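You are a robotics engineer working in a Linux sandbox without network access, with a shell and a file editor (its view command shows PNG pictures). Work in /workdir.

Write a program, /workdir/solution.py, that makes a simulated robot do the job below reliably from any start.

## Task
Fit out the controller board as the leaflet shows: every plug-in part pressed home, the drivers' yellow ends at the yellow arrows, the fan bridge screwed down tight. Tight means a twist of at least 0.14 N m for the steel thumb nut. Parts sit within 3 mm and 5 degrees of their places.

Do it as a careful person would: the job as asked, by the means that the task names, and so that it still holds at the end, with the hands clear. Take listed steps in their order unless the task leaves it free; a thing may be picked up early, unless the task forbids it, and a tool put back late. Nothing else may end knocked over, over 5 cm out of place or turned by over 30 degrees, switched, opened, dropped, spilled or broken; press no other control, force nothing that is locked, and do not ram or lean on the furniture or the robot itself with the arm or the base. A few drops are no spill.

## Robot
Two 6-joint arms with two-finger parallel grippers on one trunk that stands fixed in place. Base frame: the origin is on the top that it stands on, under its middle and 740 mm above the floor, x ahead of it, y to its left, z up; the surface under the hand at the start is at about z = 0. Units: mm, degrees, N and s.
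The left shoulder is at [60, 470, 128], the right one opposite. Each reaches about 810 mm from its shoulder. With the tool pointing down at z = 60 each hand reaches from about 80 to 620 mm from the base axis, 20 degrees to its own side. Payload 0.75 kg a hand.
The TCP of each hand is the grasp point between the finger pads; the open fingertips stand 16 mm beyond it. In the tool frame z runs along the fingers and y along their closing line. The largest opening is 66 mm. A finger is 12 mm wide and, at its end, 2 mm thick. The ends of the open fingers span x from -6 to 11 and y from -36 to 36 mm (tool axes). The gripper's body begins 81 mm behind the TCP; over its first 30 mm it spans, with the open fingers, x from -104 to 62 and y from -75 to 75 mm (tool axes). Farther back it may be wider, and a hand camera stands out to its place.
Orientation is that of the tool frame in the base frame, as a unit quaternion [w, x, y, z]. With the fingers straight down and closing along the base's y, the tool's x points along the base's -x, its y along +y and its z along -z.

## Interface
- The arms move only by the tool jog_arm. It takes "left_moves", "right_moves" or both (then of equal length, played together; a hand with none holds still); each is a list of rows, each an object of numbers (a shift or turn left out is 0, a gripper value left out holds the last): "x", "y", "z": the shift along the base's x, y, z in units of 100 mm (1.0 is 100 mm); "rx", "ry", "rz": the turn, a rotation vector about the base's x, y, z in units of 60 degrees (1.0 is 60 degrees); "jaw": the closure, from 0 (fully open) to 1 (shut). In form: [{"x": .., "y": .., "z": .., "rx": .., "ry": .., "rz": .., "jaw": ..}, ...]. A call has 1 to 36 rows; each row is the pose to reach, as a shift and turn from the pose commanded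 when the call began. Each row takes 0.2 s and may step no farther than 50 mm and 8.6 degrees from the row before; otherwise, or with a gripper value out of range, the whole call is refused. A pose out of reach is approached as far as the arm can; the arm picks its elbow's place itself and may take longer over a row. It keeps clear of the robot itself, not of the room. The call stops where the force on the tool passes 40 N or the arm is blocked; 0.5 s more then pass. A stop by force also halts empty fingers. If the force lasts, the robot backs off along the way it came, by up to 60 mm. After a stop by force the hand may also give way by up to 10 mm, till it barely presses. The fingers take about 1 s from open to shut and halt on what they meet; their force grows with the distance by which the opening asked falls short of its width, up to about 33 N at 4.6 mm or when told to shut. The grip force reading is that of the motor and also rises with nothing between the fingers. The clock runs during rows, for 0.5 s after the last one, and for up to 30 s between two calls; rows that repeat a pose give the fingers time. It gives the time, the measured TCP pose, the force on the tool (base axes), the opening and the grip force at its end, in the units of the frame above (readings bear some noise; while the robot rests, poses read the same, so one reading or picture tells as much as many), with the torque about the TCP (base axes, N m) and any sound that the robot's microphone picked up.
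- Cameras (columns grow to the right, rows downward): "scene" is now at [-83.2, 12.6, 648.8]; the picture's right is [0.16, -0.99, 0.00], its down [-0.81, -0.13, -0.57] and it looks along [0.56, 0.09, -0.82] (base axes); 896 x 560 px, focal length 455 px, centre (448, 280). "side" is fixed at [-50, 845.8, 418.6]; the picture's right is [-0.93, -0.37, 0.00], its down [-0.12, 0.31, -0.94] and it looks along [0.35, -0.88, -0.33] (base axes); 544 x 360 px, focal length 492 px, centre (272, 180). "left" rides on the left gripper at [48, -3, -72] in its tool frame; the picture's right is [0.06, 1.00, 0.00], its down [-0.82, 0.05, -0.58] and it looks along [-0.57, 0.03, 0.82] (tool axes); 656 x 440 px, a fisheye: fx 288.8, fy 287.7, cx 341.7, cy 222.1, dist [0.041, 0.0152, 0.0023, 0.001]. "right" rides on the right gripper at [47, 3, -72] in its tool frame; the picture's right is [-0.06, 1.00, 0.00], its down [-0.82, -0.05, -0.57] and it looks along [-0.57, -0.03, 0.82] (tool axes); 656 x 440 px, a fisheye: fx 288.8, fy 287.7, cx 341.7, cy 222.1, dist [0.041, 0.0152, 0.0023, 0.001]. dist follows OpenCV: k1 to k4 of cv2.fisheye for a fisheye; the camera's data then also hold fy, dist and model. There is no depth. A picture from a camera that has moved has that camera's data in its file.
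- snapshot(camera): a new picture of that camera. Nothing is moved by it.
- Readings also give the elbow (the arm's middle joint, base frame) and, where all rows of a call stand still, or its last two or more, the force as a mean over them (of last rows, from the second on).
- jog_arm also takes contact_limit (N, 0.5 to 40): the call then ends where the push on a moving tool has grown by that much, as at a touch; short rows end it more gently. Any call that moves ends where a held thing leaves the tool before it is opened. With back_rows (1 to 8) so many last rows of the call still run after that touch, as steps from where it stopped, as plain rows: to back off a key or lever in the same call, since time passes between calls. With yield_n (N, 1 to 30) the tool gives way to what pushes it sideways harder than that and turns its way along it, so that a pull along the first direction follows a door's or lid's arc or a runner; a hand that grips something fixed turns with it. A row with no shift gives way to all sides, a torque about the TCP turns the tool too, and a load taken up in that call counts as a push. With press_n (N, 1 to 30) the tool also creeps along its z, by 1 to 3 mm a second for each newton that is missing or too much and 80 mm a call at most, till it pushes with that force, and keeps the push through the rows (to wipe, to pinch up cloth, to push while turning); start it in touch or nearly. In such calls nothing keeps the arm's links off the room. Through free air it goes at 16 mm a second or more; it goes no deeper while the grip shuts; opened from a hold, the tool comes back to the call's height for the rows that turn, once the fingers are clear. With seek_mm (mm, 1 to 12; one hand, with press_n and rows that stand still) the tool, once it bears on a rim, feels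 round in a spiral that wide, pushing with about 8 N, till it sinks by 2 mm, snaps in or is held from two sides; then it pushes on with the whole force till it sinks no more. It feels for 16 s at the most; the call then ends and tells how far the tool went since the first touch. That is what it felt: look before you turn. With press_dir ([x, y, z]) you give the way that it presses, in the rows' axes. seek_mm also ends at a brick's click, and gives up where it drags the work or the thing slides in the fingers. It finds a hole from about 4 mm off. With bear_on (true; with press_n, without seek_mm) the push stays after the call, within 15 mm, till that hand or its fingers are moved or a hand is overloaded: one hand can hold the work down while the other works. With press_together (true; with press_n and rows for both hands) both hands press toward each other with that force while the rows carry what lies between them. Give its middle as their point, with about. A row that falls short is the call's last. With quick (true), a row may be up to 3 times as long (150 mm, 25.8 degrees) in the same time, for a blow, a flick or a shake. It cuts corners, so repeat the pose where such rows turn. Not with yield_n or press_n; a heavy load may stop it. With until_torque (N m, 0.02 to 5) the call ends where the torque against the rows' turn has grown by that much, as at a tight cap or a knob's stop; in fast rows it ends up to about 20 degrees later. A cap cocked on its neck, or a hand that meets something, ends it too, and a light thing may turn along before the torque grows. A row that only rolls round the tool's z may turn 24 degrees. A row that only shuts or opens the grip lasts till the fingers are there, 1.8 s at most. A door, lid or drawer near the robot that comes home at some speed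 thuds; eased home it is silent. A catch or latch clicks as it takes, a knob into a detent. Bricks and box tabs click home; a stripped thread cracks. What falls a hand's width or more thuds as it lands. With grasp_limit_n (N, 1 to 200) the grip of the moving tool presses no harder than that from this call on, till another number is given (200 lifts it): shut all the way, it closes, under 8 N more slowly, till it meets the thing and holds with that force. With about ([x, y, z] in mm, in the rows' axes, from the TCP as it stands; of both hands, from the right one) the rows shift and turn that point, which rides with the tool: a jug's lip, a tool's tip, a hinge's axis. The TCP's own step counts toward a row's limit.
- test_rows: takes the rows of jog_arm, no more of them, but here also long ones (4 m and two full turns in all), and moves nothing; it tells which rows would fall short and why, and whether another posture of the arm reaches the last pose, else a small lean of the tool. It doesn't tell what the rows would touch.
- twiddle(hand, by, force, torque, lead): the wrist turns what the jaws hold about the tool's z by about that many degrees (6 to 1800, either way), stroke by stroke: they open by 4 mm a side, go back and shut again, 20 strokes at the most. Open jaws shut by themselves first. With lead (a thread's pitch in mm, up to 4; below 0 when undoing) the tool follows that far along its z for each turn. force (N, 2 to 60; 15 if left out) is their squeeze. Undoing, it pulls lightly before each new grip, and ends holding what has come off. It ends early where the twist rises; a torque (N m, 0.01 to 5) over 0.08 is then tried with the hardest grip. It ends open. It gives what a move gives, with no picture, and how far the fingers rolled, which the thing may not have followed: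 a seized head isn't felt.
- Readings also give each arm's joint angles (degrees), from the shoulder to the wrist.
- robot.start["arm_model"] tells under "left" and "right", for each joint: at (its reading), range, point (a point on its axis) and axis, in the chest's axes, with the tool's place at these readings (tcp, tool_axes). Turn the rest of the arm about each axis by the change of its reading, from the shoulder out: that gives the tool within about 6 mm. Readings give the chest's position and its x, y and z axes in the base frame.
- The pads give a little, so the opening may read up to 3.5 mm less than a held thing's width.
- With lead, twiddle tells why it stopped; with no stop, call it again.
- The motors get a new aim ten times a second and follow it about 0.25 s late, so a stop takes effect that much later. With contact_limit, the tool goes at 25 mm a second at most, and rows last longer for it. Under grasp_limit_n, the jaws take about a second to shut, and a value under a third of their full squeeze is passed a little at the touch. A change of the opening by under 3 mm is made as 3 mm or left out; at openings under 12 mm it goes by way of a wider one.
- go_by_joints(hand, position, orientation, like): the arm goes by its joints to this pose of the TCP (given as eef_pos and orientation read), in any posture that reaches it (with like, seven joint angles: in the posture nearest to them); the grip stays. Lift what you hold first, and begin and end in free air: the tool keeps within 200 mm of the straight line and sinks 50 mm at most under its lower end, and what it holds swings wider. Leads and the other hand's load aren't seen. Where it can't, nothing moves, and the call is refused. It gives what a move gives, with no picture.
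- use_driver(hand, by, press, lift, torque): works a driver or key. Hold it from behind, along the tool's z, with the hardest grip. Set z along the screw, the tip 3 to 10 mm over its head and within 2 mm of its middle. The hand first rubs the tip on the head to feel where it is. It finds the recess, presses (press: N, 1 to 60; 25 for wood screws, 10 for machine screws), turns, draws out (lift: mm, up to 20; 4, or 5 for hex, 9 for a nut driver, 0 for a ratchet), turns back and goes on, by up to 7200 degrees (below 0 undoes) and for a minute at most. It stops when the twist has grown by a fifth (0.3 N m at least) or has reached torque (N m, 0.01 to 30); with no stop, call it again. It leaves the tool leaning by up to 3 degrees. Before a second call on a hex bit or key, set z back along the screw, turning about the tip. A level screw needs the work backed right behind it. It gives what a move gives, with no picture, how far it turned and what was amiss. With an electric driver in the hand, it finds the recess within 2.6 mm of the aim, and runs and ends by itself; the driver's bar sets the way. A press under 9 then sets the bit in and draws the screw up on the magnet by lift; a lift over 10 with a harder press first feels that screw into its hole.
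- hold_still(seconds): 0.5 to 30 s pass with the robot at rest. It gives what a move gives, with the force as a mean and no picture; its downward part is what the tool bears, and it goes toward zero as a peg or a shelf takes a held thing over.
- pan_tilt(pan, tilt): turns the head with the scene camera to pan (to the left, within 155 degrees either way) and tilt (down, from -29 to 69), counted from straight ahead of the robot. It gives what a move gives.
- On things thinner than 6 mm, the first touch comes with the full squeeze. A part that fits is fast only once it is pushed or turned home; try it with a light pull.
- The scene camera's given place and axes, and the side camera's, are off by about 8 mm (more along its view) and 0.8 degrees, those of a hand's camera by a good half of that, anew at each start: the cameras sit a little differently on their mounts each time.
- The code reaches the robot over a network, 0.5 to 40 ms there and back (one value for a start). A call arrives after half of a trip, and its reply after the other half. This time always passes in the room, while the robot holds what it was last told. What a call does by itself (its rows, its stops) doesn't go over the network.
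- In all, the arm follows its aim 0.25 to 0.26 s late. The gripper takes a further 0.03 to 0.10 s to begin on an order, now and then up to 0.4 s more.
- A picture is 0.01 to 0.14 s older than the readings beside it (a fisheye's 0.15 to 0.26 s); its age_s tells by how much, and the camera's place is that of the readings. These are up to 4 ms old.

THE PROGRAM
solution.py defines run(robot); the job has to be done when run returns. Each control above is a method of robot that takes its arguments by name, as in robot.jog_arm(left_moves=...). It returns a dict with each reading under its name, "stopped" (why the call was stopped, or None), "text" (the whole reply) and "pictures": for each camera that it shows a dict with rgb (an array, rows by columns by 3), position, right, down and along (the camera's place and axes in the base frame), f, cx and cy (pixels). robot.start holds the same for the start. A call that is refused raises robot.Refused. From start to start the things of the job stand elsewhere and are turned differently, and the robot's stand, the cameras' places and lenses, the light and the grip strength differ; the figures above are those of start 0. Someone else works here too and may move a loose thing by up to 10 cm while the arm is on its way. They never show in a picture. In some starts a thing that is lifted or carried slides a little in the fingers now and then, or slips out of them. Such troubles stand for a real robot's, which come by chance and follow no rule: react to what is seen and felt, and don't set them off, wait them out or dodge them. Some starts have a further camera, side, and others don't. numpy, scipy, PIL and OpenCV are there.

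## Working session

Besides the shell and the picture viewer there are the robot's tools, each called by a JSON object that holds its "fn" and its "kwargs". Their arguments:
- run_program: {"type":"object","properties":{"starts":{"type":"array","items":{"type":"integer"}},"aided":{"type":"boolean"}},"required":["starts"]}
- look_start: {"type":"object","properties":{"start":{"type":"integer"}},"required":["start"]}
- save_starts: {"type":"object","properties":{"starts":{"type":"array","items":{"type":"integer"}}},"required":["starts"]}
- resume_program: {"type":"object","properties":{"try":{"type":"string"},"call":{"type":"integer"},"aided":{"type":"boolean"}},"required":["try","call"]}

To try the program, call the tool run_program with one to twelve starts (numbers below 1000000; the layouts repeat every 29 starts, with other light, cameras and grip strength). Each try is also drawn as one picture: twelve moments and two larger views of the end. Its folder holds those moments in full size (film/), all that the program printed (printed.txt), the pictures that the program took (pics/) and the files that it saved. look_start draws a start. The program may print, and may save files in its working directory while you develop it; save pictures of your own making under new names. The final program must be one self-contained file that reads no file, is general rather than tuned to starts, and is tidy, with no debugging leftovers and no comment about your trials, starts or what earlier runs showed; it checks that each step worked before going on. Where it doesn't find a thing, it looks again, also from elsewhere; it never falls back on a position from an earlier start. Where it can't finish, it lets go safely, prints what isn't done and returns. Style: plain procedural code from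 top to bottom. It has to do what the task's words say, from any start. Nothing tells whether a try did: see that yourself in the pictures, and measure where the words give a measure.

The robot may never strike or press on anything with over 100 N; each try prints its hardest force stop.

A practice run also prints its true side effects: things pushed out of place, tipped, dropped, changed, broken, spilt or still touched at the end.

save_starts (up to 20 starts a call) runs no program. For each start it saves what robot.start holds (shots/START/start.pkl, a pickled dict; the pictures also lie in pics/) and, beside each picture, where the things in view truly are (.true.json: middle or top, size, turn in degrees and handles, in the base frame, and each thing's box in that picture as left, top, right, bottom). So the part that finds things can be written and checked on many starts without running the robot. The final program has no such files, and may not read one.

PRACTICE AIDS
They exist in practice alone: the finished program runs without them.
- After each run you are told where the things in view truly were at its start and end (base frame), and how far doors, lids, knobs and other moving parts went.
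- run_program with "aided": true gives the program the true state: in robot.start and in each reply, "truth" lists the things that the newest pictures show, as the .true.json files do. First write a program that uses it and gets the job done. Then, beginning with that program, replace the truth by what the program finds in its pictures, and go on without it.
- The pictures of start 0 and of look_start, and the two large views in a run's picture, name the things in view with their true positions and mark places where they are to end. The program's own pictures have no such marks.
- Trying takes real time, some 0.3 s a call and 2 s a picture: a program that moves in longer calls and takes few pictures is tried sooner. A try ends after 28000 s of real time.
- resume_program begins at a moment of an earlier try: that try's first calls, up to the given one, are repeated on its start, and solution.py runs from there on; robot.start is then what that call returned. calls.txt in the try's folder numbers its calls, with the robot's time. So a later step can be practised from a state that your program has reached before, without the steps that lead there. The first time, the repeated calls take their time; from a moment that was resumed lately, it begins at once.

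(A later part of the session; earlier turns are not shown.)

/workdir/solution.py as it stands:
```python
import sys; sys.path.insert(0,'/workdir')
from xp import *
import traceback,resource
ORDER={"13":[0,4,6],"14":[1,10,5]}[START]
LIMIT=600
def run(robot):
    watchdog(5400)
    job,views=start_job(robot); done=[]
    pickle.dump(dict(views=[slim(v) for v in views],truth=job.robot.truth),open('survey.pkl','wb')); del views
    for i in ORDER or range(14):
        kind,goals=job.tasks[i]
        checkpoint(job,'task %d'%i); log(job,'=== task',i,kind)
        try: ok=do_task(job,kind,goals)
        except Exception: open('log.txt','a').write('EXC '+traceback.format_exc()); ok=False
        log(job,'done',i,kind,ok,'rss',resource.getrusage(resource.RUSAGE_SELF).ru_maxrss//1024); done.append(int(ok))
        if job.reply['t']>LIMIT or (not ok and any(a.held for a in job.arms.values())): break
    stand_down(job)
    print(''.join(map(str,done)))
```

```bash
cd /workdir && cat src/o_run.py src/n_fit.py
```

```text
# ---------------------------------------------------------------- the job

def task_list(board):
    """The leaflet's steps in order: each part's kind and the poses that it may end in."""
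    tasks = [("driver", [board @ shift(x, y, SOCKET_TOP)]) for x, y in DRIVER_SOCKETS]
    for kind in ("blue fuse", "red fuse", "relay", "memory stick", "green plug", "orange plug", "black plug"):
        goal = board @ shift(*SOCKETS[kind], SOCKET_TOP)
        tasks.append((kind, [goal] if kind == "memory stick" else [goal, goal @ HALF_TURN]))
    bridge = board @ shift(POSTS[0][0], 0, POST_TOP)
    tasks.append(("bridge", [bridge, bridge @ HALF_TURN]))
    return tasks + [("nut", [board @ pose(turn_about(Z, turn), (x, y, SEAT_HEIGHT)) for turn in range(0, 360, 30)]) for x, y in POSTS]


def loose(job, kind):
    """The parts of a kind that are not fitted yet: first those that stand upright and have given no trouble."""
    things = [thing for thing in job.things if thing.kind == kind and not any(thing is other for other in job.fitted)]
    return sorted(things, key=lambda thing: 3 * sum(norm(centre_of(thing) - spot) < 12 for spot in job.troubles)
                  - thing.pose[2, 2] - getattr(thing, "trust", 1))


def look_again(job):
    job.surveys += 1
    turn = 25 * job.surveys % 90 - 40
    take_stock(job, [view for arm in job.arms.values() for view in survey(job, arm, job.board.pose, turn)])


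def best_plan(job, thing, goals):
    """How to take a part: straight to its place, by way of the right hand, or first to a free spot. None if there is no way."""
    maps = room_maps(job, thing)
    finals = fitting_grips(job, maps, thing.kind, goals)
    plan = direct_plan(job, maps, thing, finals)
    if (plan is None or plan.worth < 2) and thing.kind != "bridge":
        plan = max(filter(None, [plan, handover_plan(job, maps, thing, finals)]), key=lambda plan: plan.worth, default=None)
    if plan is None or (plan.worth < 1.1 and not any(norm(centre_of(thing) - spot) < 12 for spot in job.free_spots)):
        plan = moving_plan(job, maps, thing) or plan
    return plan


def fetch(job, kind, goals):
    """One step toward having a part of this kind in the left hand, held so that it can be put home."""
    right = job.arms["right"]
    if right.held:
        if not hand_over(job, fitting_grips(job, room_maps(job), kind, goals)):
            log(job, "handover failed")  # dev
            put_away(job, right)
        return
    if job.lost_at is not None:
        point, job.lost_at = job.lost_at, None
        search_near(job, kind, point)
    if not loose(job, kind):
        look_again(job)
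        return
    thing = inspect(job, loose(job, kind)[0])
    if thing is None:
        return
    plan = best_plan(job, thing, goals)
    if plan is None:
        log(job, "no plan")  # dev
        checkpoint(job, "no plan", thing=thing)  # dev
        job.troubles.append(centre_of(thing))
        return
    log(job, "plan", plan.arm.hand, "aside" * plan.aside, "worth %.2f hold %.2f margin %.1f slant %.0f width %.1f" % (plan.worth, plan.pick.holds, plan.pick.margins, slants(plan.pick.at), plan.pick.widths), "up", thing.pose[2, :3])  # dev
    if not take_up(job, plan.arm, thing, plan.pick):
        log(job, "take failed")  # dev
        job.troubles.append(centre_of(thing))
        plan.arm.failures.append(plan.pick.at)
    elif plan.aside:
        put_away(job, plan.arm)


def is_home(job, thing, goals, force):
    """Presses a part home or turns it tight, as its kind needs, and makes sure of it. Returns it if all is well."""
    if thing.kind == "nut":
        return thing if tighten(job, goals[0]) else None
    felt = 0 if thing.kind == "bridge" else press_home(job, thing, goals[0], force)
    found = inspect(job, thing, 0.01 if abs(felt) < 2 else 0.05)
    if found is None:
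        return None
    aside, up, turn = misfit(found, goals)
    log(job, "SEAT", thing.kind, "felt %.1f aside %.1f up %.1f turn %.1f" % (felt, aside, up, turn), check(job, found, True))  # dev
    return found if aside < 2 and up < 1 and turn < 3 + (force > 30) else None


def do_task(job, kind, goals):
    """Works on one step of the leaflet till it is done. Returns whether it is."""
    left, presses = job.arms["left"], 0
    for _ in range(16):
        placed = [thing for thing in loose(job, kind) if np.all(np.less(misfit(thing, goals), (3, 8, 10)))]
        if left.held:
            presses = 0
            if not put_in_place(job, goals):
                log(job, "put failed")  # dev
                put_away(job, left)
        elif placed and presses < 3:
            thing = is_home(job, placed[0], goals, 28 + 3 * presses)
            presses += 1
            if thing:
                job.fitted.append(thing)
                return True
        else:
            fetch(job, kind, goals)
    return False


def begin(robot):
    return Record(robot=robot, arms={hand: make_arm(robot.start, hand) for hand in ("left", "right")}, reply=robot.start, grid=None,
                  board=None, surroundings=[], things=[], fitted=[], tasks=[], troubles=[], free_spots=[], surveys=0, lost_at=None)


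def stand_down(job):
    """Lays down what the hands still hold and takes them clear of the work."""
    for arm in job.arms.values():
        if arm.held:
            put_away(job, arm)
    for arm in job.arms.values():
        if not go_home(job, arm, room_maps(job)):
            withdraw(job, arm, Z)
            go_home(job, arm, room_maps(job))


def run(robot):
    job = begin(robot)
    try:
        views = first_survey(job)
        job.tasks = task_list(job.board.pose)
        take_stock(job, views)
        del views
        for kind, goals in job.tasks:
            if not do_task(job, kind, goals):
                break
    except robot.Refused as refusal:
        print("A call was refused:", refusal)
    stand_down(job)
    undone = [kind for kind, _ in job.tasks[len(job.fitted):]] if job.tasks else ["all"]
    print("Not done: " + ", ".join(undone) if undone else "The board is fitted out.")


# ---------------------------------------------------------------- putting parts home

JOINT_STIFFNESS = np.array([65, 400, 340, 15, 55, 15])
SEAT_HEIGHT = POST_TOP + 6
THREAD_PITCH, STROKE, TIGHT_TWIST = 0.8, 275, 0.22


def push(job, arm, tool, force, rows=8):
    """Takes the tool to a pose, aiming each joint on by what it takes to press straight down with this force there."""
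    first, goal = arm.joints, joints_to(arm, tool, arm.joints)
    at, points, axes = chain(arm, goal)
    torques = np.cross(axes, carry(at, TIP) - points) @ (-force * Z) / 1000
    sides = np.sign(torques) * (np.abs(torques) > 0.2)
    aim = goal + arm.leads[:, 0] + sides * arm.leads[:, 1] + np.degrees(torques / JOINT_STIFFNESS)
    start = first + arm.leads[:, 0]
    return play(job, arm, [chain(arm, start + (aim - start) * min(1, k / rows))[0] for k in range(1, rows + 4)])


def ease_off(job, arm):
    play(job, arm, [resting_command(arm)])


def handiest(job, tools, gap):
    """The index of the tool pose that the left hand has most room for, among things and in its joints."""
    arm = job.arms["left"]
    return np.argmax(np.minimum(reach_room(arm, tools), 40) + 3 * side_room(room_maps(job), carry_each(tools, finger_points(gap))))


def line_up(job, arm, goal, heights):
    """Brings the held part down to each height over its goal in turn, by the hand's pictures. Returns whether it is still held."""
    for height in heights:
        if arm.held.kind == "bridge":
            sight_bridge(job, arm)
        else:
            view = look(job, arm)
            probe(job, arm, view)  # dev
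        if not still_holds(arm):
            return False
        tool = shift(0, 0, height) @ goal @ inverse(arm.held.in_hand)
        if distance(tool, tool_at(arm)) > 2:
            glide(job, arm, tool, 8 if distance(tool, tool_at(arm)) > 8 else 1.5)
        settle(job, arm, tool, 0.35 if height == heights[-1] else 0.8, 4)
        log(job, "lined", height, tip_miss(arm, tool), "%.1f deg" % angle_between(tool_at(arm), tool), "fix", deg(arm.fix.step))  # dev
    return True


def part_miss(arm, goal):
    return (tool_at(arm) @ arm.held.in_hand)[:3, 3] - goal[:3, 3]


def lower(job, arm, goal, height):
    """Lowers the held part toward a height over its goal; the arm gives way if it lands sooner. Returns the height reached."""
    glide(job, arm, shift(0, 0, height) @ goal @ inverse(arm.held.in_hand), 1.2, touching=True)
    log(job, "lowered to %.1f" % height, part_miss(arm, goal), "F", job.reply["left_contact_force"], sounds(job))  # dev
    return part_miss(arm, goal)[2]


def enter(job, arm, goal, rim, width):
    """Lowers the held part past the height at which it could land on a rim, feeling round if it does. Returns whether it is past."""
    if lower(job, arm, goal, rim - 4) > rim - 2:
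        play(job, arm, [arm.command] * 10, press_n=10, seek_mm=width, press_dir=[0, 0, -1])
        log(job, "sought", part_miss(arm, goal))  # dev
        view = look(job, arm)
        probe(job, arm, view)  # dev
        log(job, "looked", part_miss(arm, goal))  # dev
    miss = part_miss(arm, goal)
    return still_holds(arm) and miss[2] < rim - 1.5 and norm(miss[:2]) < 3


def plug_in(job, arm, goal, attempt):
    """Pushes the held part into its socket. Returns whether it is in."""
    pins = -arm.held.shape.corners[:, 2].min()
    if not line_up(job, arm, goal, (pins + 4, pins + 1.2)):
        return False
    checkpoint(job, "lined " + arm.held.kind, goal=goal)  # dev
    if not enter(job, arm, goal, pins, 3):
        return False
    entered = part_miss(arm, goal)
    for force in (8, 17, 26):
        push(job, arm, shift(*(0.5 * part_miss(arm, goal) * [1, 1, 0])) @ goal @ inverse(arm.held.in_hand), force)
        log(job, "push", force, part_miss(arm, goal), "F", job.reply["left_contact_force"], "gap", arm.gap, sounds(job))  # dev
        if force > 10 and part_miss(arm, goal)[2] < 0.8:
            break
    ease_off(job, arm)
    view = look(job, arm)
    probe(job, arm, view)  # dev
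    log(job, "pushed", part_miss(arm, goal))  # dev
    return part_miss(arm, goal)[2] < 1.8 or (attempt > 0 and entered[2] < pins - 2.5)


def set_on_studs(job, arm, goal, attempt):
    """Lowers the held bridge over its studs. Returns whether it lies on the posts."""
    studs = STUD_TOP - POST_TOP
    if not line_up(job, arm, goal, (studs + 5, studs + 2, studs + 1.5)):
        return False
    checkpoint(job, "lined bridge", goal=goal)  # dev
    return enter(job, arm, goal, studs, 2) and sight_bridge(job, arm) \
        and lower(job, arm, goal, studs - 8) < studs - 6 and lower(job, arm, goal, -1) < 2


def set_on_stud(job, arm, goal, attempt):
    """Slides the held nut over its stud down to the thread. Returns whether it is there."""
    stud = STUD_TOP - SEAT_HEIGHT
    if not line_up(job, arm, goal, (stud + 4, stud + 1.2)):
        return False
    checkpoint(job, "lined nut", goal=goal)  # dev
    return enter(job, arm, goal, stud, 3) and lower(job, arm, goal, 3.5) < stud - 4.5


def lift_out(job, arm, goal):
    """Draws the held part straight up from its place. Returns whether it came."""
    height = {"bridge": STUD_TOP - POST_TOP, "nut": STUD_TOP - SEAT_HEIGHT}.get(arm.held.kind, 8) + 4
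    glide(job, arm, shift(0, 0, height - part_miss(arm, goal)[2]) @ tool_at(arm), 2, touching=True)
    log(job, "lifted out", part_miss(arm, goal), "F", job.reply["left_contact_force"], "gap", arm.gap)  # dev
    return part_miss(arm, goal)[2] > height - 6


def spin(job, arm, axis):
    """One stroke that turns the tool clockwise about an upright axis, bearing down a little. It ends where the twist rises."""
    first, path = tool_at(arm), [arm.joints]
    for angle in np.linspace(0, STROKE, 35)[1:]:
        screw = pose(turn_about(-Z, angle), -Z * (THREAD_PITCH * angle / 360 + min(1, angle / 45)))
        path.append(joints_to(arm, shift(*axis) @ screw @ shift(*-axis) @ first, path[-1]))
    return drive(job, arm, path[1:], holds=0, until_torque=0.1)


def tighten(job, seat):
    """Turns the nut on a stud down, stroke by stroke, and then tight. Returns whether it took the full twist down there."""
    arm, turned, seated, tight = job.arms["left"], 0, False, False
    tool = pose(frame(-Z, X), seat[:3, 3] + (6.5 + TIP[2]) * Z)
    tool = tool @ pose(turn_about(Z, joints_to(arm, tool, UPRIGHT_WRIST)[5] - STROKE / 2))
    set_jaws(job, arm, 29)
    if not hover(job, arm, room_maps(job), tool, Z):
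        return False
    for height in (16, 0):
        look(job, arm)
        glide(job, arm, shift(0, 0, height) @ tool, 6)
    look(job, arm)
    for _ in range(16):
        settle(job, arm, tool, 0.5, 3)
        set_jaws(job, arm, 0)
        if not 15 < arm.gap < 21:
            break
        if seated:
            reply = take_reply(job, job.robot.twiddle(hand="left", by=60, force=30, lead=THREAD_PITCH, torque=TIGHT_TWIST))
            rejoin(job, arm)
            seated, tight = False, "torque" in (reply["stopped"] or "")
            log(job, "twiddle", reply["stopped"], tip_miss(arm, tool), check(job, make_thing("nut", seat), True))  # dev
        else:
            first = arm.joints[5]
            seated = bool(spin(job, arm, seat[:3, 3])["stopped"])
            turned += first - arm.joints[5]
            log(job, "stroke %.0f" % turned, seated, carry(tool_at(arm), Z * TIP[2]) - seat[:3, 3], "gap", arm.gap, "q", arm.joints.round())  # dev
        if tight:
            break
        set_jaws(job, arm, 28)
        swing(job, arm, joints_to(arm, tool, arm.joints))
    set_jaws(job, arm, 29)
    leave(job, arm)
    return tight


def goal_for_held(job, goals):
    """The goal that the left hand can best bring its part to as it holds it, or None if it needs another grip."""
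    arm = job.arms["left"]
    tools = np.array(goals) @ inverse(arm.held.in_hand)
    index = handiest(job, tools, arm.held.width + 4)
    room = side_room(room_maps(job), carry(tools[index], finger_points(arm.held.width)))
    log(job, "goal slant %.0f room %.1f" % (slants(tools[index]), room))  # dev
    if slants(tools[index]) < (12 if arm.held.kind == "nut" else 42) and room > -2 and reach_room(arm, tools[index]) > 0:
        return goals[index]


def put_in_place(job, goals):
    """Brings the part in the left hand to its place and leaves it there. Returns whether it did."""
    arm = job.arms["left"]
    fit = {"bridge": set_on_studs, "nut": set_on_stud}.get(arm.held.kind, plug_in)
    for attempt in range(3):
        if not (sight_bridge(job, arm) if arm.held.kind == "bridge" else show_held(job)):
            break
        goal = goal_for_held(job, goals)
        if goal is None or not hover(job, arm, room_maps(job), shift(0, 0, 12) @ goal @ inverse(arm.held.in_hand), Z):
            break
        if fit(job, arm, goal, attempt) or (still_holds(arm) and not lift_out(job, arm, goal)):
            thing = let_go(job, arm, 5)
            thing.pose = goal
            log(job, "left", check(job, thing, True))  # dev
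            return True
        arm.failures.append(goal @ inverse(arm.held.in_hand))
        if not still_holds(arm):
            break
        withdraw(job, arm, Z)
    return False


def press_home(job, thing, goal, force):
    """Presses on the top of a part that stands in its socket, with the fingertips shut. Returns how high over home it felt it."""
    arm, top = job.arms["left"], GRIP_BLOCKS[thing.kind][0][2][1]
    high_side = np.clip(90 * thing.pose[2, :2], -0.3 * np.ptp(thing.shape.corners[:, :2], axis=0), 0.3 * np.ptp(thing.shape.corners[:, :2], axis=0))
    spot = carry(thing.pose, (*high_side, top))
    turns = [turn_about(Z, angle) @ frame(-Z, tool_at(arm)[:3, 0]) for angle in (0, 45, -45, 90, -90, 135, -135, 180)]
    tools = np.array([pose(turn, spot - turn @ TIP) for turn in turns])
    tool = tools[handiest(job, shift(0, 0, 4) @ tools, 0)]
    set_jaws(job, arm, 0)
    height = np.inf
    if hover(job, arm, room_maps(job), tool, Z):
        look(job, arm)
        glide(job, arm, shift(0, 0, 4) @ tool, 8)
        settle(job, arm, shift(0, 0, 4) @ tool, 0.6, 2)
        tool, drift = shift(0, 0, goal[2, 3] + top - spot[2]) @ tool, np.zeros(3)
        for newtons in (4, 0.6 * force, force):
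            push(job, arm, shift(*-drift) @ tool, newtons)
            drift += 0.6 * tip_miss(arm, tool) * [1, 1, 0]
            log(job, "press", newtons, tip_miss(arm, tool), "F", job.reply["left_contact_force"], sounds(job))  # dev
            if tip_miss(arm, tool)[2] < -2.5:
                break
        ease_off(job, arm)
        height = tip_miss(arm, tool)[2]
        look(job, arm)  # dev
        log(job, "eased %.1f" % height, tip_miss(arm, tool), "F", job.reply["left_contact_force"])  # dev
    leave(job, arm)
    return height


def misfit(thing, goals):
    """How far a thing is from the nearest of its goals: sideways and upward in mm, and in degrees."""
    goal = min(goals, key=lambda goal: angle_between(goal, thing.pose))
    offset = carry(thing.pose, (0, 0, 3)) - carry(goal, (0, 0, 3))
    tilt = np.degrees(np.arccos(min(1, thing.pose[:3, 2] @ goal[:3, 2])))
    return norm(offset[:2]), offset[2], tilt if thing.kind == "nut" else angle_between(goal, thing.pose)
```

```bash
cd /workdir && cat > build.py <<'EOF'
import glob,re,sys,ast
text=''.join(open(f).read() for f in sorted(glob.glob('/workdir/src/*.py')))
lines=[l for l in text.split('\n') if not l.rstrip().endswith('# dev')]
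text='\n'.join(lines).rstrip()+'\n'
ast.parse(text)
open(sys.argv[1] if len(sys.argv)>1 else '/workdir/solution.py','w').write(text)
print(len(lines),'lines; longest',max(map(len,lines)))
for i,l in enumerate(lines):
    if re.search(r'\b(log|check|probe|checkpoint|sounds|deg|txt|open|pickle)\(',l): print('LEFTOVER',i+1,l)
EOF
python3 build.py /tmp/built.py; python3 -m pyflakes /tmp/built.py 2>&1 | head; cat src/m_act.py
```

```text
2486 lines; longest 172
LEFTOVER 571     light = cv2.remap(np.log(0.6 * red + 0.4 * green), pixels, None, cv2.INTER_LINEAR)
LEFTOVER 753     return np.log(np.clip(PAINT_TABLE[paint, cells] / background, 0.08, 12))
python3.13: No module named pyflakes


# ---------------------------------------------------------------- looking closely

def known_but(job, thing=None):
    return [job.board] + [other for other in job.things if other is not thing]


def forget(job, thing):
    job.things = [other for other in job.things if other is not thing]


def close_views(job, point, turns=(-100, 0, 100), reach=135, slope=22):
    """Views of a point from several sides, by the nearer hand."""
    arm, maps, views = job.arms["left" if point[1] > 45 else "right"], room_maps(job), []
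    outward = np.degrees(np.arctan2(point[1] - arm.shoulder[1], point[0] - arm.shoulder[0]))
    for turn in turns:
        for further in (0, 40, 95):
            view = look_at(job, arm, maps, point, reach + further, outward + turn, slope)
            if view:
                views.append(view)
                break
    return views


def same_way_round(thing, like):
    """The stick looks alike both ways round, so it keeps the way that it is known to have."""
    if thing.kind == "memory stick":
        thing.pose = min((thing.pose, thing.pose @ HALF_TURN), key=lambda place: angle_between(place, like))
    return thing


def inspect(job, thing, least_trust=0.05):
    """Measures a thing's pose in close views. Returns it, or None if it is not there."""
    centre, known = centre_of(thing), known_but(job, thing)
    views = close_views(job, centre, reach=190 if thing.kind == "bridge" else 135)
    forget(job, thing)
    if len(views) > 1:
        if thing.kind == "bridge":
            found = best_fit([make_thing("bridge", thing.pose), find_bridge(views, known)], views, known, FREE)
            found.trust = found.met - 0.3
        else:
            patches = [make_patch(view, centre, known) for view in views]
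            found = judged(thing.kind, [thing.pose, *likely_poses(thing.kind, patches, centre)], views, known, patches)
        log(job, "inspect", thing.kind, "trust %.2f met %.2f" % (found.trust, found.met), check(job, found), shots=(views, found, known))  # dev
        if found.trust > least_trust:
            job.things.append(same_way_round(found, thing.pose))
            return found
    job.lost_at = centre
    return None


def search_near(job, kind, point):
    """Looks for a part round the point where it was last known to be."""
    views = close_views(job, np.r_[point[:2], 10], (-135, -45, 45, 135), 200, 18)
    found = find_parts(job, views, [kind]) if len(views) > 1 else []
    log(job, "search near", point.round(), [(thing.kind, "%.2f" % thing.trust, check(job, thing)) for thing in found])  # dev
    job.things += found


def in_tool_axes(tool, diagonal):
    axes = np.kron(np.eye(2), tool[:3, :3])
    return axes @ np.diag(diagonal) @ axes.T


def still_holds(arm):
    return arm.gap > 1.5


def gap_fits(arm, width):
    return still_holds(arm) and width - 3.5 < arm.gap < width + 1


def measure_held(job, arm, own, others):
    """Measures how a part lies between the fingers, from the hand's own view and those of the other hand."""
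    held, known, views = arm.held, known_but(job), [own, *others]
    for view in others:
        view.fingers = view.fingers + own.fingers
    guess = own.tool @ held.in_hand
    middle = carry(guess, held.shape.middle)
    patches = [make_patch(view, middle, known) for view in views]
    guesses = [guess, *nearby_poses(held.kind, patches, guess, in_tool_axes(own.tool, [1, 0, 1, 0, 1, 0]))]
    prior = in_tool_axes(own.tool, np.array([3, 0.5, 3, 0.03, 0.4, 0.03]) ** -2)
    found = judged(held.kind, guesses, views, known, patches, prior=prior, anchor=guess)
    if found.met < 0.4 or not gap_fits(arm, held.width):
        turned = judged(held.kind, likely_poses(held.kind, patches, middle), views, known, patches)
        if turned.met > found.met + 0.1:
            found, held.width = same_way_round(turned, guess), arm.gap + 1
    log(job, "held", arm.hand, "met %.2f trust %.2f gap %.1f" % (found.met, found.trust, arm.gap), "moved", deg(step_between(held.in_hand, inverse(own.tool) @ found.pose)), check(job, found, True), shots=(views, found, known))  # dev
    if found.met < 0.25:
        return False
    refine(found, [own], known, (1.5, 1.2), np.diag(np.repeat([0.25, 0.003], 3) ** -2.0))
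    held.in_hand = inverse(own.tool) @ found.pose
    return True


def side_views(job, maps, target):
    """The right hand's views of a part in the left one, from both sides of the line along which the fingers close."""
    right, tool, views = job.arms["right"], tool_at(job.arms["left"]), []
    for angle in (-28, 28):
        sight = tool[:3, :3] @ turn_about(Z, angle) @ turn_about(X, 10) @ Y
        tools = np.array([pose(frame(sight, X) @ turn_about(Z, roll) @ turn_about(X, -15), target - 145 * sight)
                          for roll in range(-60, 75, 15)]) @ right.grip
        joints = joints_to(right, tools, UPRIGHT_WRIST)
        rooms = np.min([joint_room(right, joints), hand_headroom(maps, tools, right.gap), bodies_apart(tool, tools) - 10], 0)
        if any(rooms[index] > 3 and travel(job, right, maps, joints[index]) for index in np.argsort(-rooms)[:3]):
            views.append(look(job, right))
    return views


def show_held(job):
    """Holds the part in the left hand out to the right hand's camera and measures it. Returns whether that worked."""
    left, right, maps = job.arms["left"], job.arms["right"], room_maps(job)
    turn = turn_about(Z, 75) @ turn_about(Y, 42) @ frame(-Z, Y)
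    if not travel(job, left, maps, joints_to(left, pose(turn, (250, 15, 130) - turn @ TIP), UPRIGHT_WRIST)) or not still_holds(left):
        return False
    others = side_views(job, maps, carry(tool_at(left) @ left.held.in_hand, left.held.shape.middle))
    go_home(job, right, maps)
    return bool(others) and measure_held(job, left, look(job, left), others)


def sight_bridge(job, arm):
    """Measures how the bridge lies between the fingers. Returns whether it is there."""
    view = look(job, arm)
    bridge = make_thing("bridge", view.tool @ arm.held.in_hand)
    prior = in_tool_axes(view.tool, np.array([2, 0.3, 1.5, 0.02, 0.25, 0.02]) ** -2)
    met = refine(bridge, [view], known_but(job), (10, 7, 5, 3, 2, 1.5, 1.2), prior)
    log(job, "held bridge met %.2f gap %.1f" % (met, arm.gap), "moved", deg(step_between(arm.held.in_hand, inverse(view.tool) @ bridge.pose)), shots=([view], bridge, known_but(job)))  # dev
    arm.held.in_hand = inverse(view.tool) @ bridge.pose
    return met > 0.2 and still_holds(arm)


# ---------------------------------------------------------------- taking up, laying down and passing on

def hover(job, arm, maps, tool, way):
    """Travels to a pose that lies off tool along way, as near as is clear of things."""
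    for back in (STANDOFF * 0.6, STANDOFF, STANDOFF * 1.5, STANDOFF * 2):
        start = shift(*(back * way)) @ tool
        joints = joints_to(arm, start, UPRIGHT_WRIST)
        if joint_room(arm, joints) > 0 and hand_headroom(maps, start, arm.gap, carried_points(arm)) > 6 and travel(job, arm, maps, joints):
            return True
    log(job, "no way to hover", arm.hand)  # dev
    return False


def withdraw(job, arm, way):
    """Moves the tool straight along way till it is clear of things."""
    tool, maps = tool_at(arm), room_maps(job)
    ends = [shift(*(back * way)) @ tool for back in (30, 45, 60, 80)]
    ends = [end for end in ends if joint_room(arm, joints_to(arm, end, arm.joints)) > -12]
    clear = [end for end in ends if hand_headroom(maps, end, arm.gap, carried_points(arm)) > 5]
    if ends:
        glide(job, arm, (clear + ends[-1:])[0], 8, holds=0)


def reach_for(job, arm, thing, grip, known, spread):
    """Closes in on a thing from a little way off, following it in the hand's pictures, and grips it. Returns whether it holds."""
    prior, anchor = np.diag(np.repeat(spread, 3) ** -2.0), thing.pose
    for back in (11, 0):
        view = look(job, arm)
        thing.met = refine(thing, [view], known, prior=prior, anchor=anchor)
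        log(job, "reach", arm.hand, back, "met %.2f" % thing.met, deg(step_between(anchor, thing.pose)), "fix", deg(arm.fix.step), shots=([view], thing, known))  # dev
        if thing.met < 0.2:
            return False
        tool = thing.pose @ grip.tools @ shift(0, 0, -back)
        if back:
            glide(job, arm, tool, 8, jaw=1 - grip.openings / FULL_GAP)
        else:
            glide(job, arm, tool, 2.5, touching=True)
        settle(job, arm, tool, 0.6, 3)
    log(job, "at grip", tool[:3, :3].T @ tip_miss(arm, tool), "gap", arm.gap, "F", job.reply[arm.hand + "_contact_force"])  # dev
    if norm(tip_miss(arm, tool)) > 3:
        return False
    set_jaws(job, arm, 0)
    log(job, "shut", arm.gap, "of", grip.widths)  # dev
    if not gap_fits(arm, grip.widths):
        set_jaws(job, arm, grip.openings)
        return False
    in_hand = inverse(grip.tools)
    in_hand[[0, 2], 3] = (inverse(tool_at(arm)) @ thing.pose)[[0, 2], 3]
    arm.held = Record(kind=thing.kind, shape=thing.shape, width=grip.widths, in_hand=in_hand)
    return True


def take_up(job, arm, thing, grip):
    """Lifts a thing with this grip. Returns whether the hand has it."""
    tool = thing.pose @ grip.tools
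    set_jaws(job, arm, FULL_GAP)
    if not hover(job, arm, room_maps(job), tool, -tool[:3, 2]):
        return False
    if reach_for(job, arm, thing, grip, known_but(job, thing), (0.6, 0.015)):
        forget(job, thing)
        withdraw(job, arm, Z)
        if still_holds(arm):
            return True
        job.things.append(thing)
    leave(job, arm)
    return False


def leave(job, arm):
    """Draws the empty hand back and opens it."""
    arm.held = None
    withdraw(job, arm, -tool_at(arm)[:3, 2])
    set_jaws(job, arm, FULL_GAP)


def let_go(job, arm, spare=8):
    """Opens the hand. What it held is noted where it is left."""
    thing = make_thing(arm.held.kind, tool_at(arm) @ arm.held.in_hand)
    set_jaws(job, arm, opening_for(max(arm.held.width, arm.gap), spare))
    job.things.append(thing)
    leave(job, arm)
    return thing


def lay_down(job, arm):
    """Lays what a hand holds on a free spot of the mat."""
    maps = room_maps(job)
    for place in resting_places(job, arm, maps):
        tool = place @ inverse(arm.held.in_hand)
        if still_holds(arm) and hover(job, arm, maps, tool, Z):
            look(job, arm)
            glide(job, arm, shift(0, 0, 6) @ tool, 8)
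            glide(job, arm, tool, 2, touching=True)
            log(job, "lay down", place[:3, 3], "up", place[2, :3], "slant %.0f" % slants(tool), tip_miss(arm, tool))  # dev
            job.free_spots.append(centre_of(let_go(job, arm)))
            return
    log(job, "nowhere to lay down")  # dev


def put_away(job, arm):
    """Lays down what a hand holds. If that has slipped out, it has to be looked for below the hand."""
    if still_holds(arm):
        lay_down(job, arm)
    if arm.held and not still_holds(arm):
        job.lost_at = carry(tool_at(arm), TIP)
        log(job, "SLIPPED OUT", job.lost_at)  # dev
        leave(job, arm)


def meet(job, maps, finals):
    """Brings the hands to where the left one can take the part from the right one. Returns its grip, or None."""
    left, right = job.arms["left"], job.arms["right"]
    giver = inverse(right.held.in_hand)
    takers = takers_for(giver, right.held.width, distinct(finals, 300))
    for index in range(min(len(takers.worths), 8)):
        grip = select(takers, index)
        for place in meeting_places(job, maps, giver, grip.tools):
            if still_holds(right) and travel(job, right, maps, joints_to(right, place @ giver, UPRIGHT_WRIST)):
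                stations = [joints_to(left, place @ grip.tools @ shift(0, 0, -back), UPRIGHT_WRIST) for back in (STANDOFF, 80, 120)]
                log(job, "meeting", place[:3, 3], "slants", slants(tool_at(right)).round(), slants(place @ grip.tools).round(), "worth %.2f hold %.2f" % (grip.worths, grip.holds))  # dev
                if any(joint_room(left, joints) > 0 and travel(job, left, maps, joints) for joints in stations):
                    return select(takers, [index])
                log(job, "taker has no way")  # dev


def hand_over(job, finals):
    """Passes the part in the right hand to the left one. Returns whether the left one has it."""
    left, right, maps = job.arms["left"], job.arms["right"], room_maps(job)
    set_jaws(job, left, 40)
    for _ in range(3):
        grips = meet(job, maps, finals)
        if grips is None or not still_holds(right) or not measure_held(job, right, look(job, right), [look(job, left)]):
            break
        part = make_thing(right.held.kind, tool_at(right) @ right.held.in_hand)
        if len(takers_for(inverse(right.held.in_hand), right.held.width, grips).worths) \
                and norm(np.cross(tip_miss(left, part.pose @ grips.tools[0]), (part.pose @ grips.tools[0])[:3, 2])) < 12:
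            grip = select(grips, 0)
            grip.openings = opening_for(grip.widths, 6)
            if not reach_for(job, left, part, grip, known_but(job) + fingers_at(tool_at(right), right.gap), (0.8, 0.012)):
                leave(job, left)
                break
            set_jaws(job, right, opening_for(right.held.width, 8))
            right.held = None
            glide(job, right, tool_at(right) @ shift(0, 0, -STANDOFF), 8, holds=0)
            go_home(job, right, maps)
            set_jaws(job, right, FULL_GAP)
            return True
        go_home(job, left, maps)
    go_home(job, left, maps)
    set_jaws(job, left, FULL_GAP)
    return False
```

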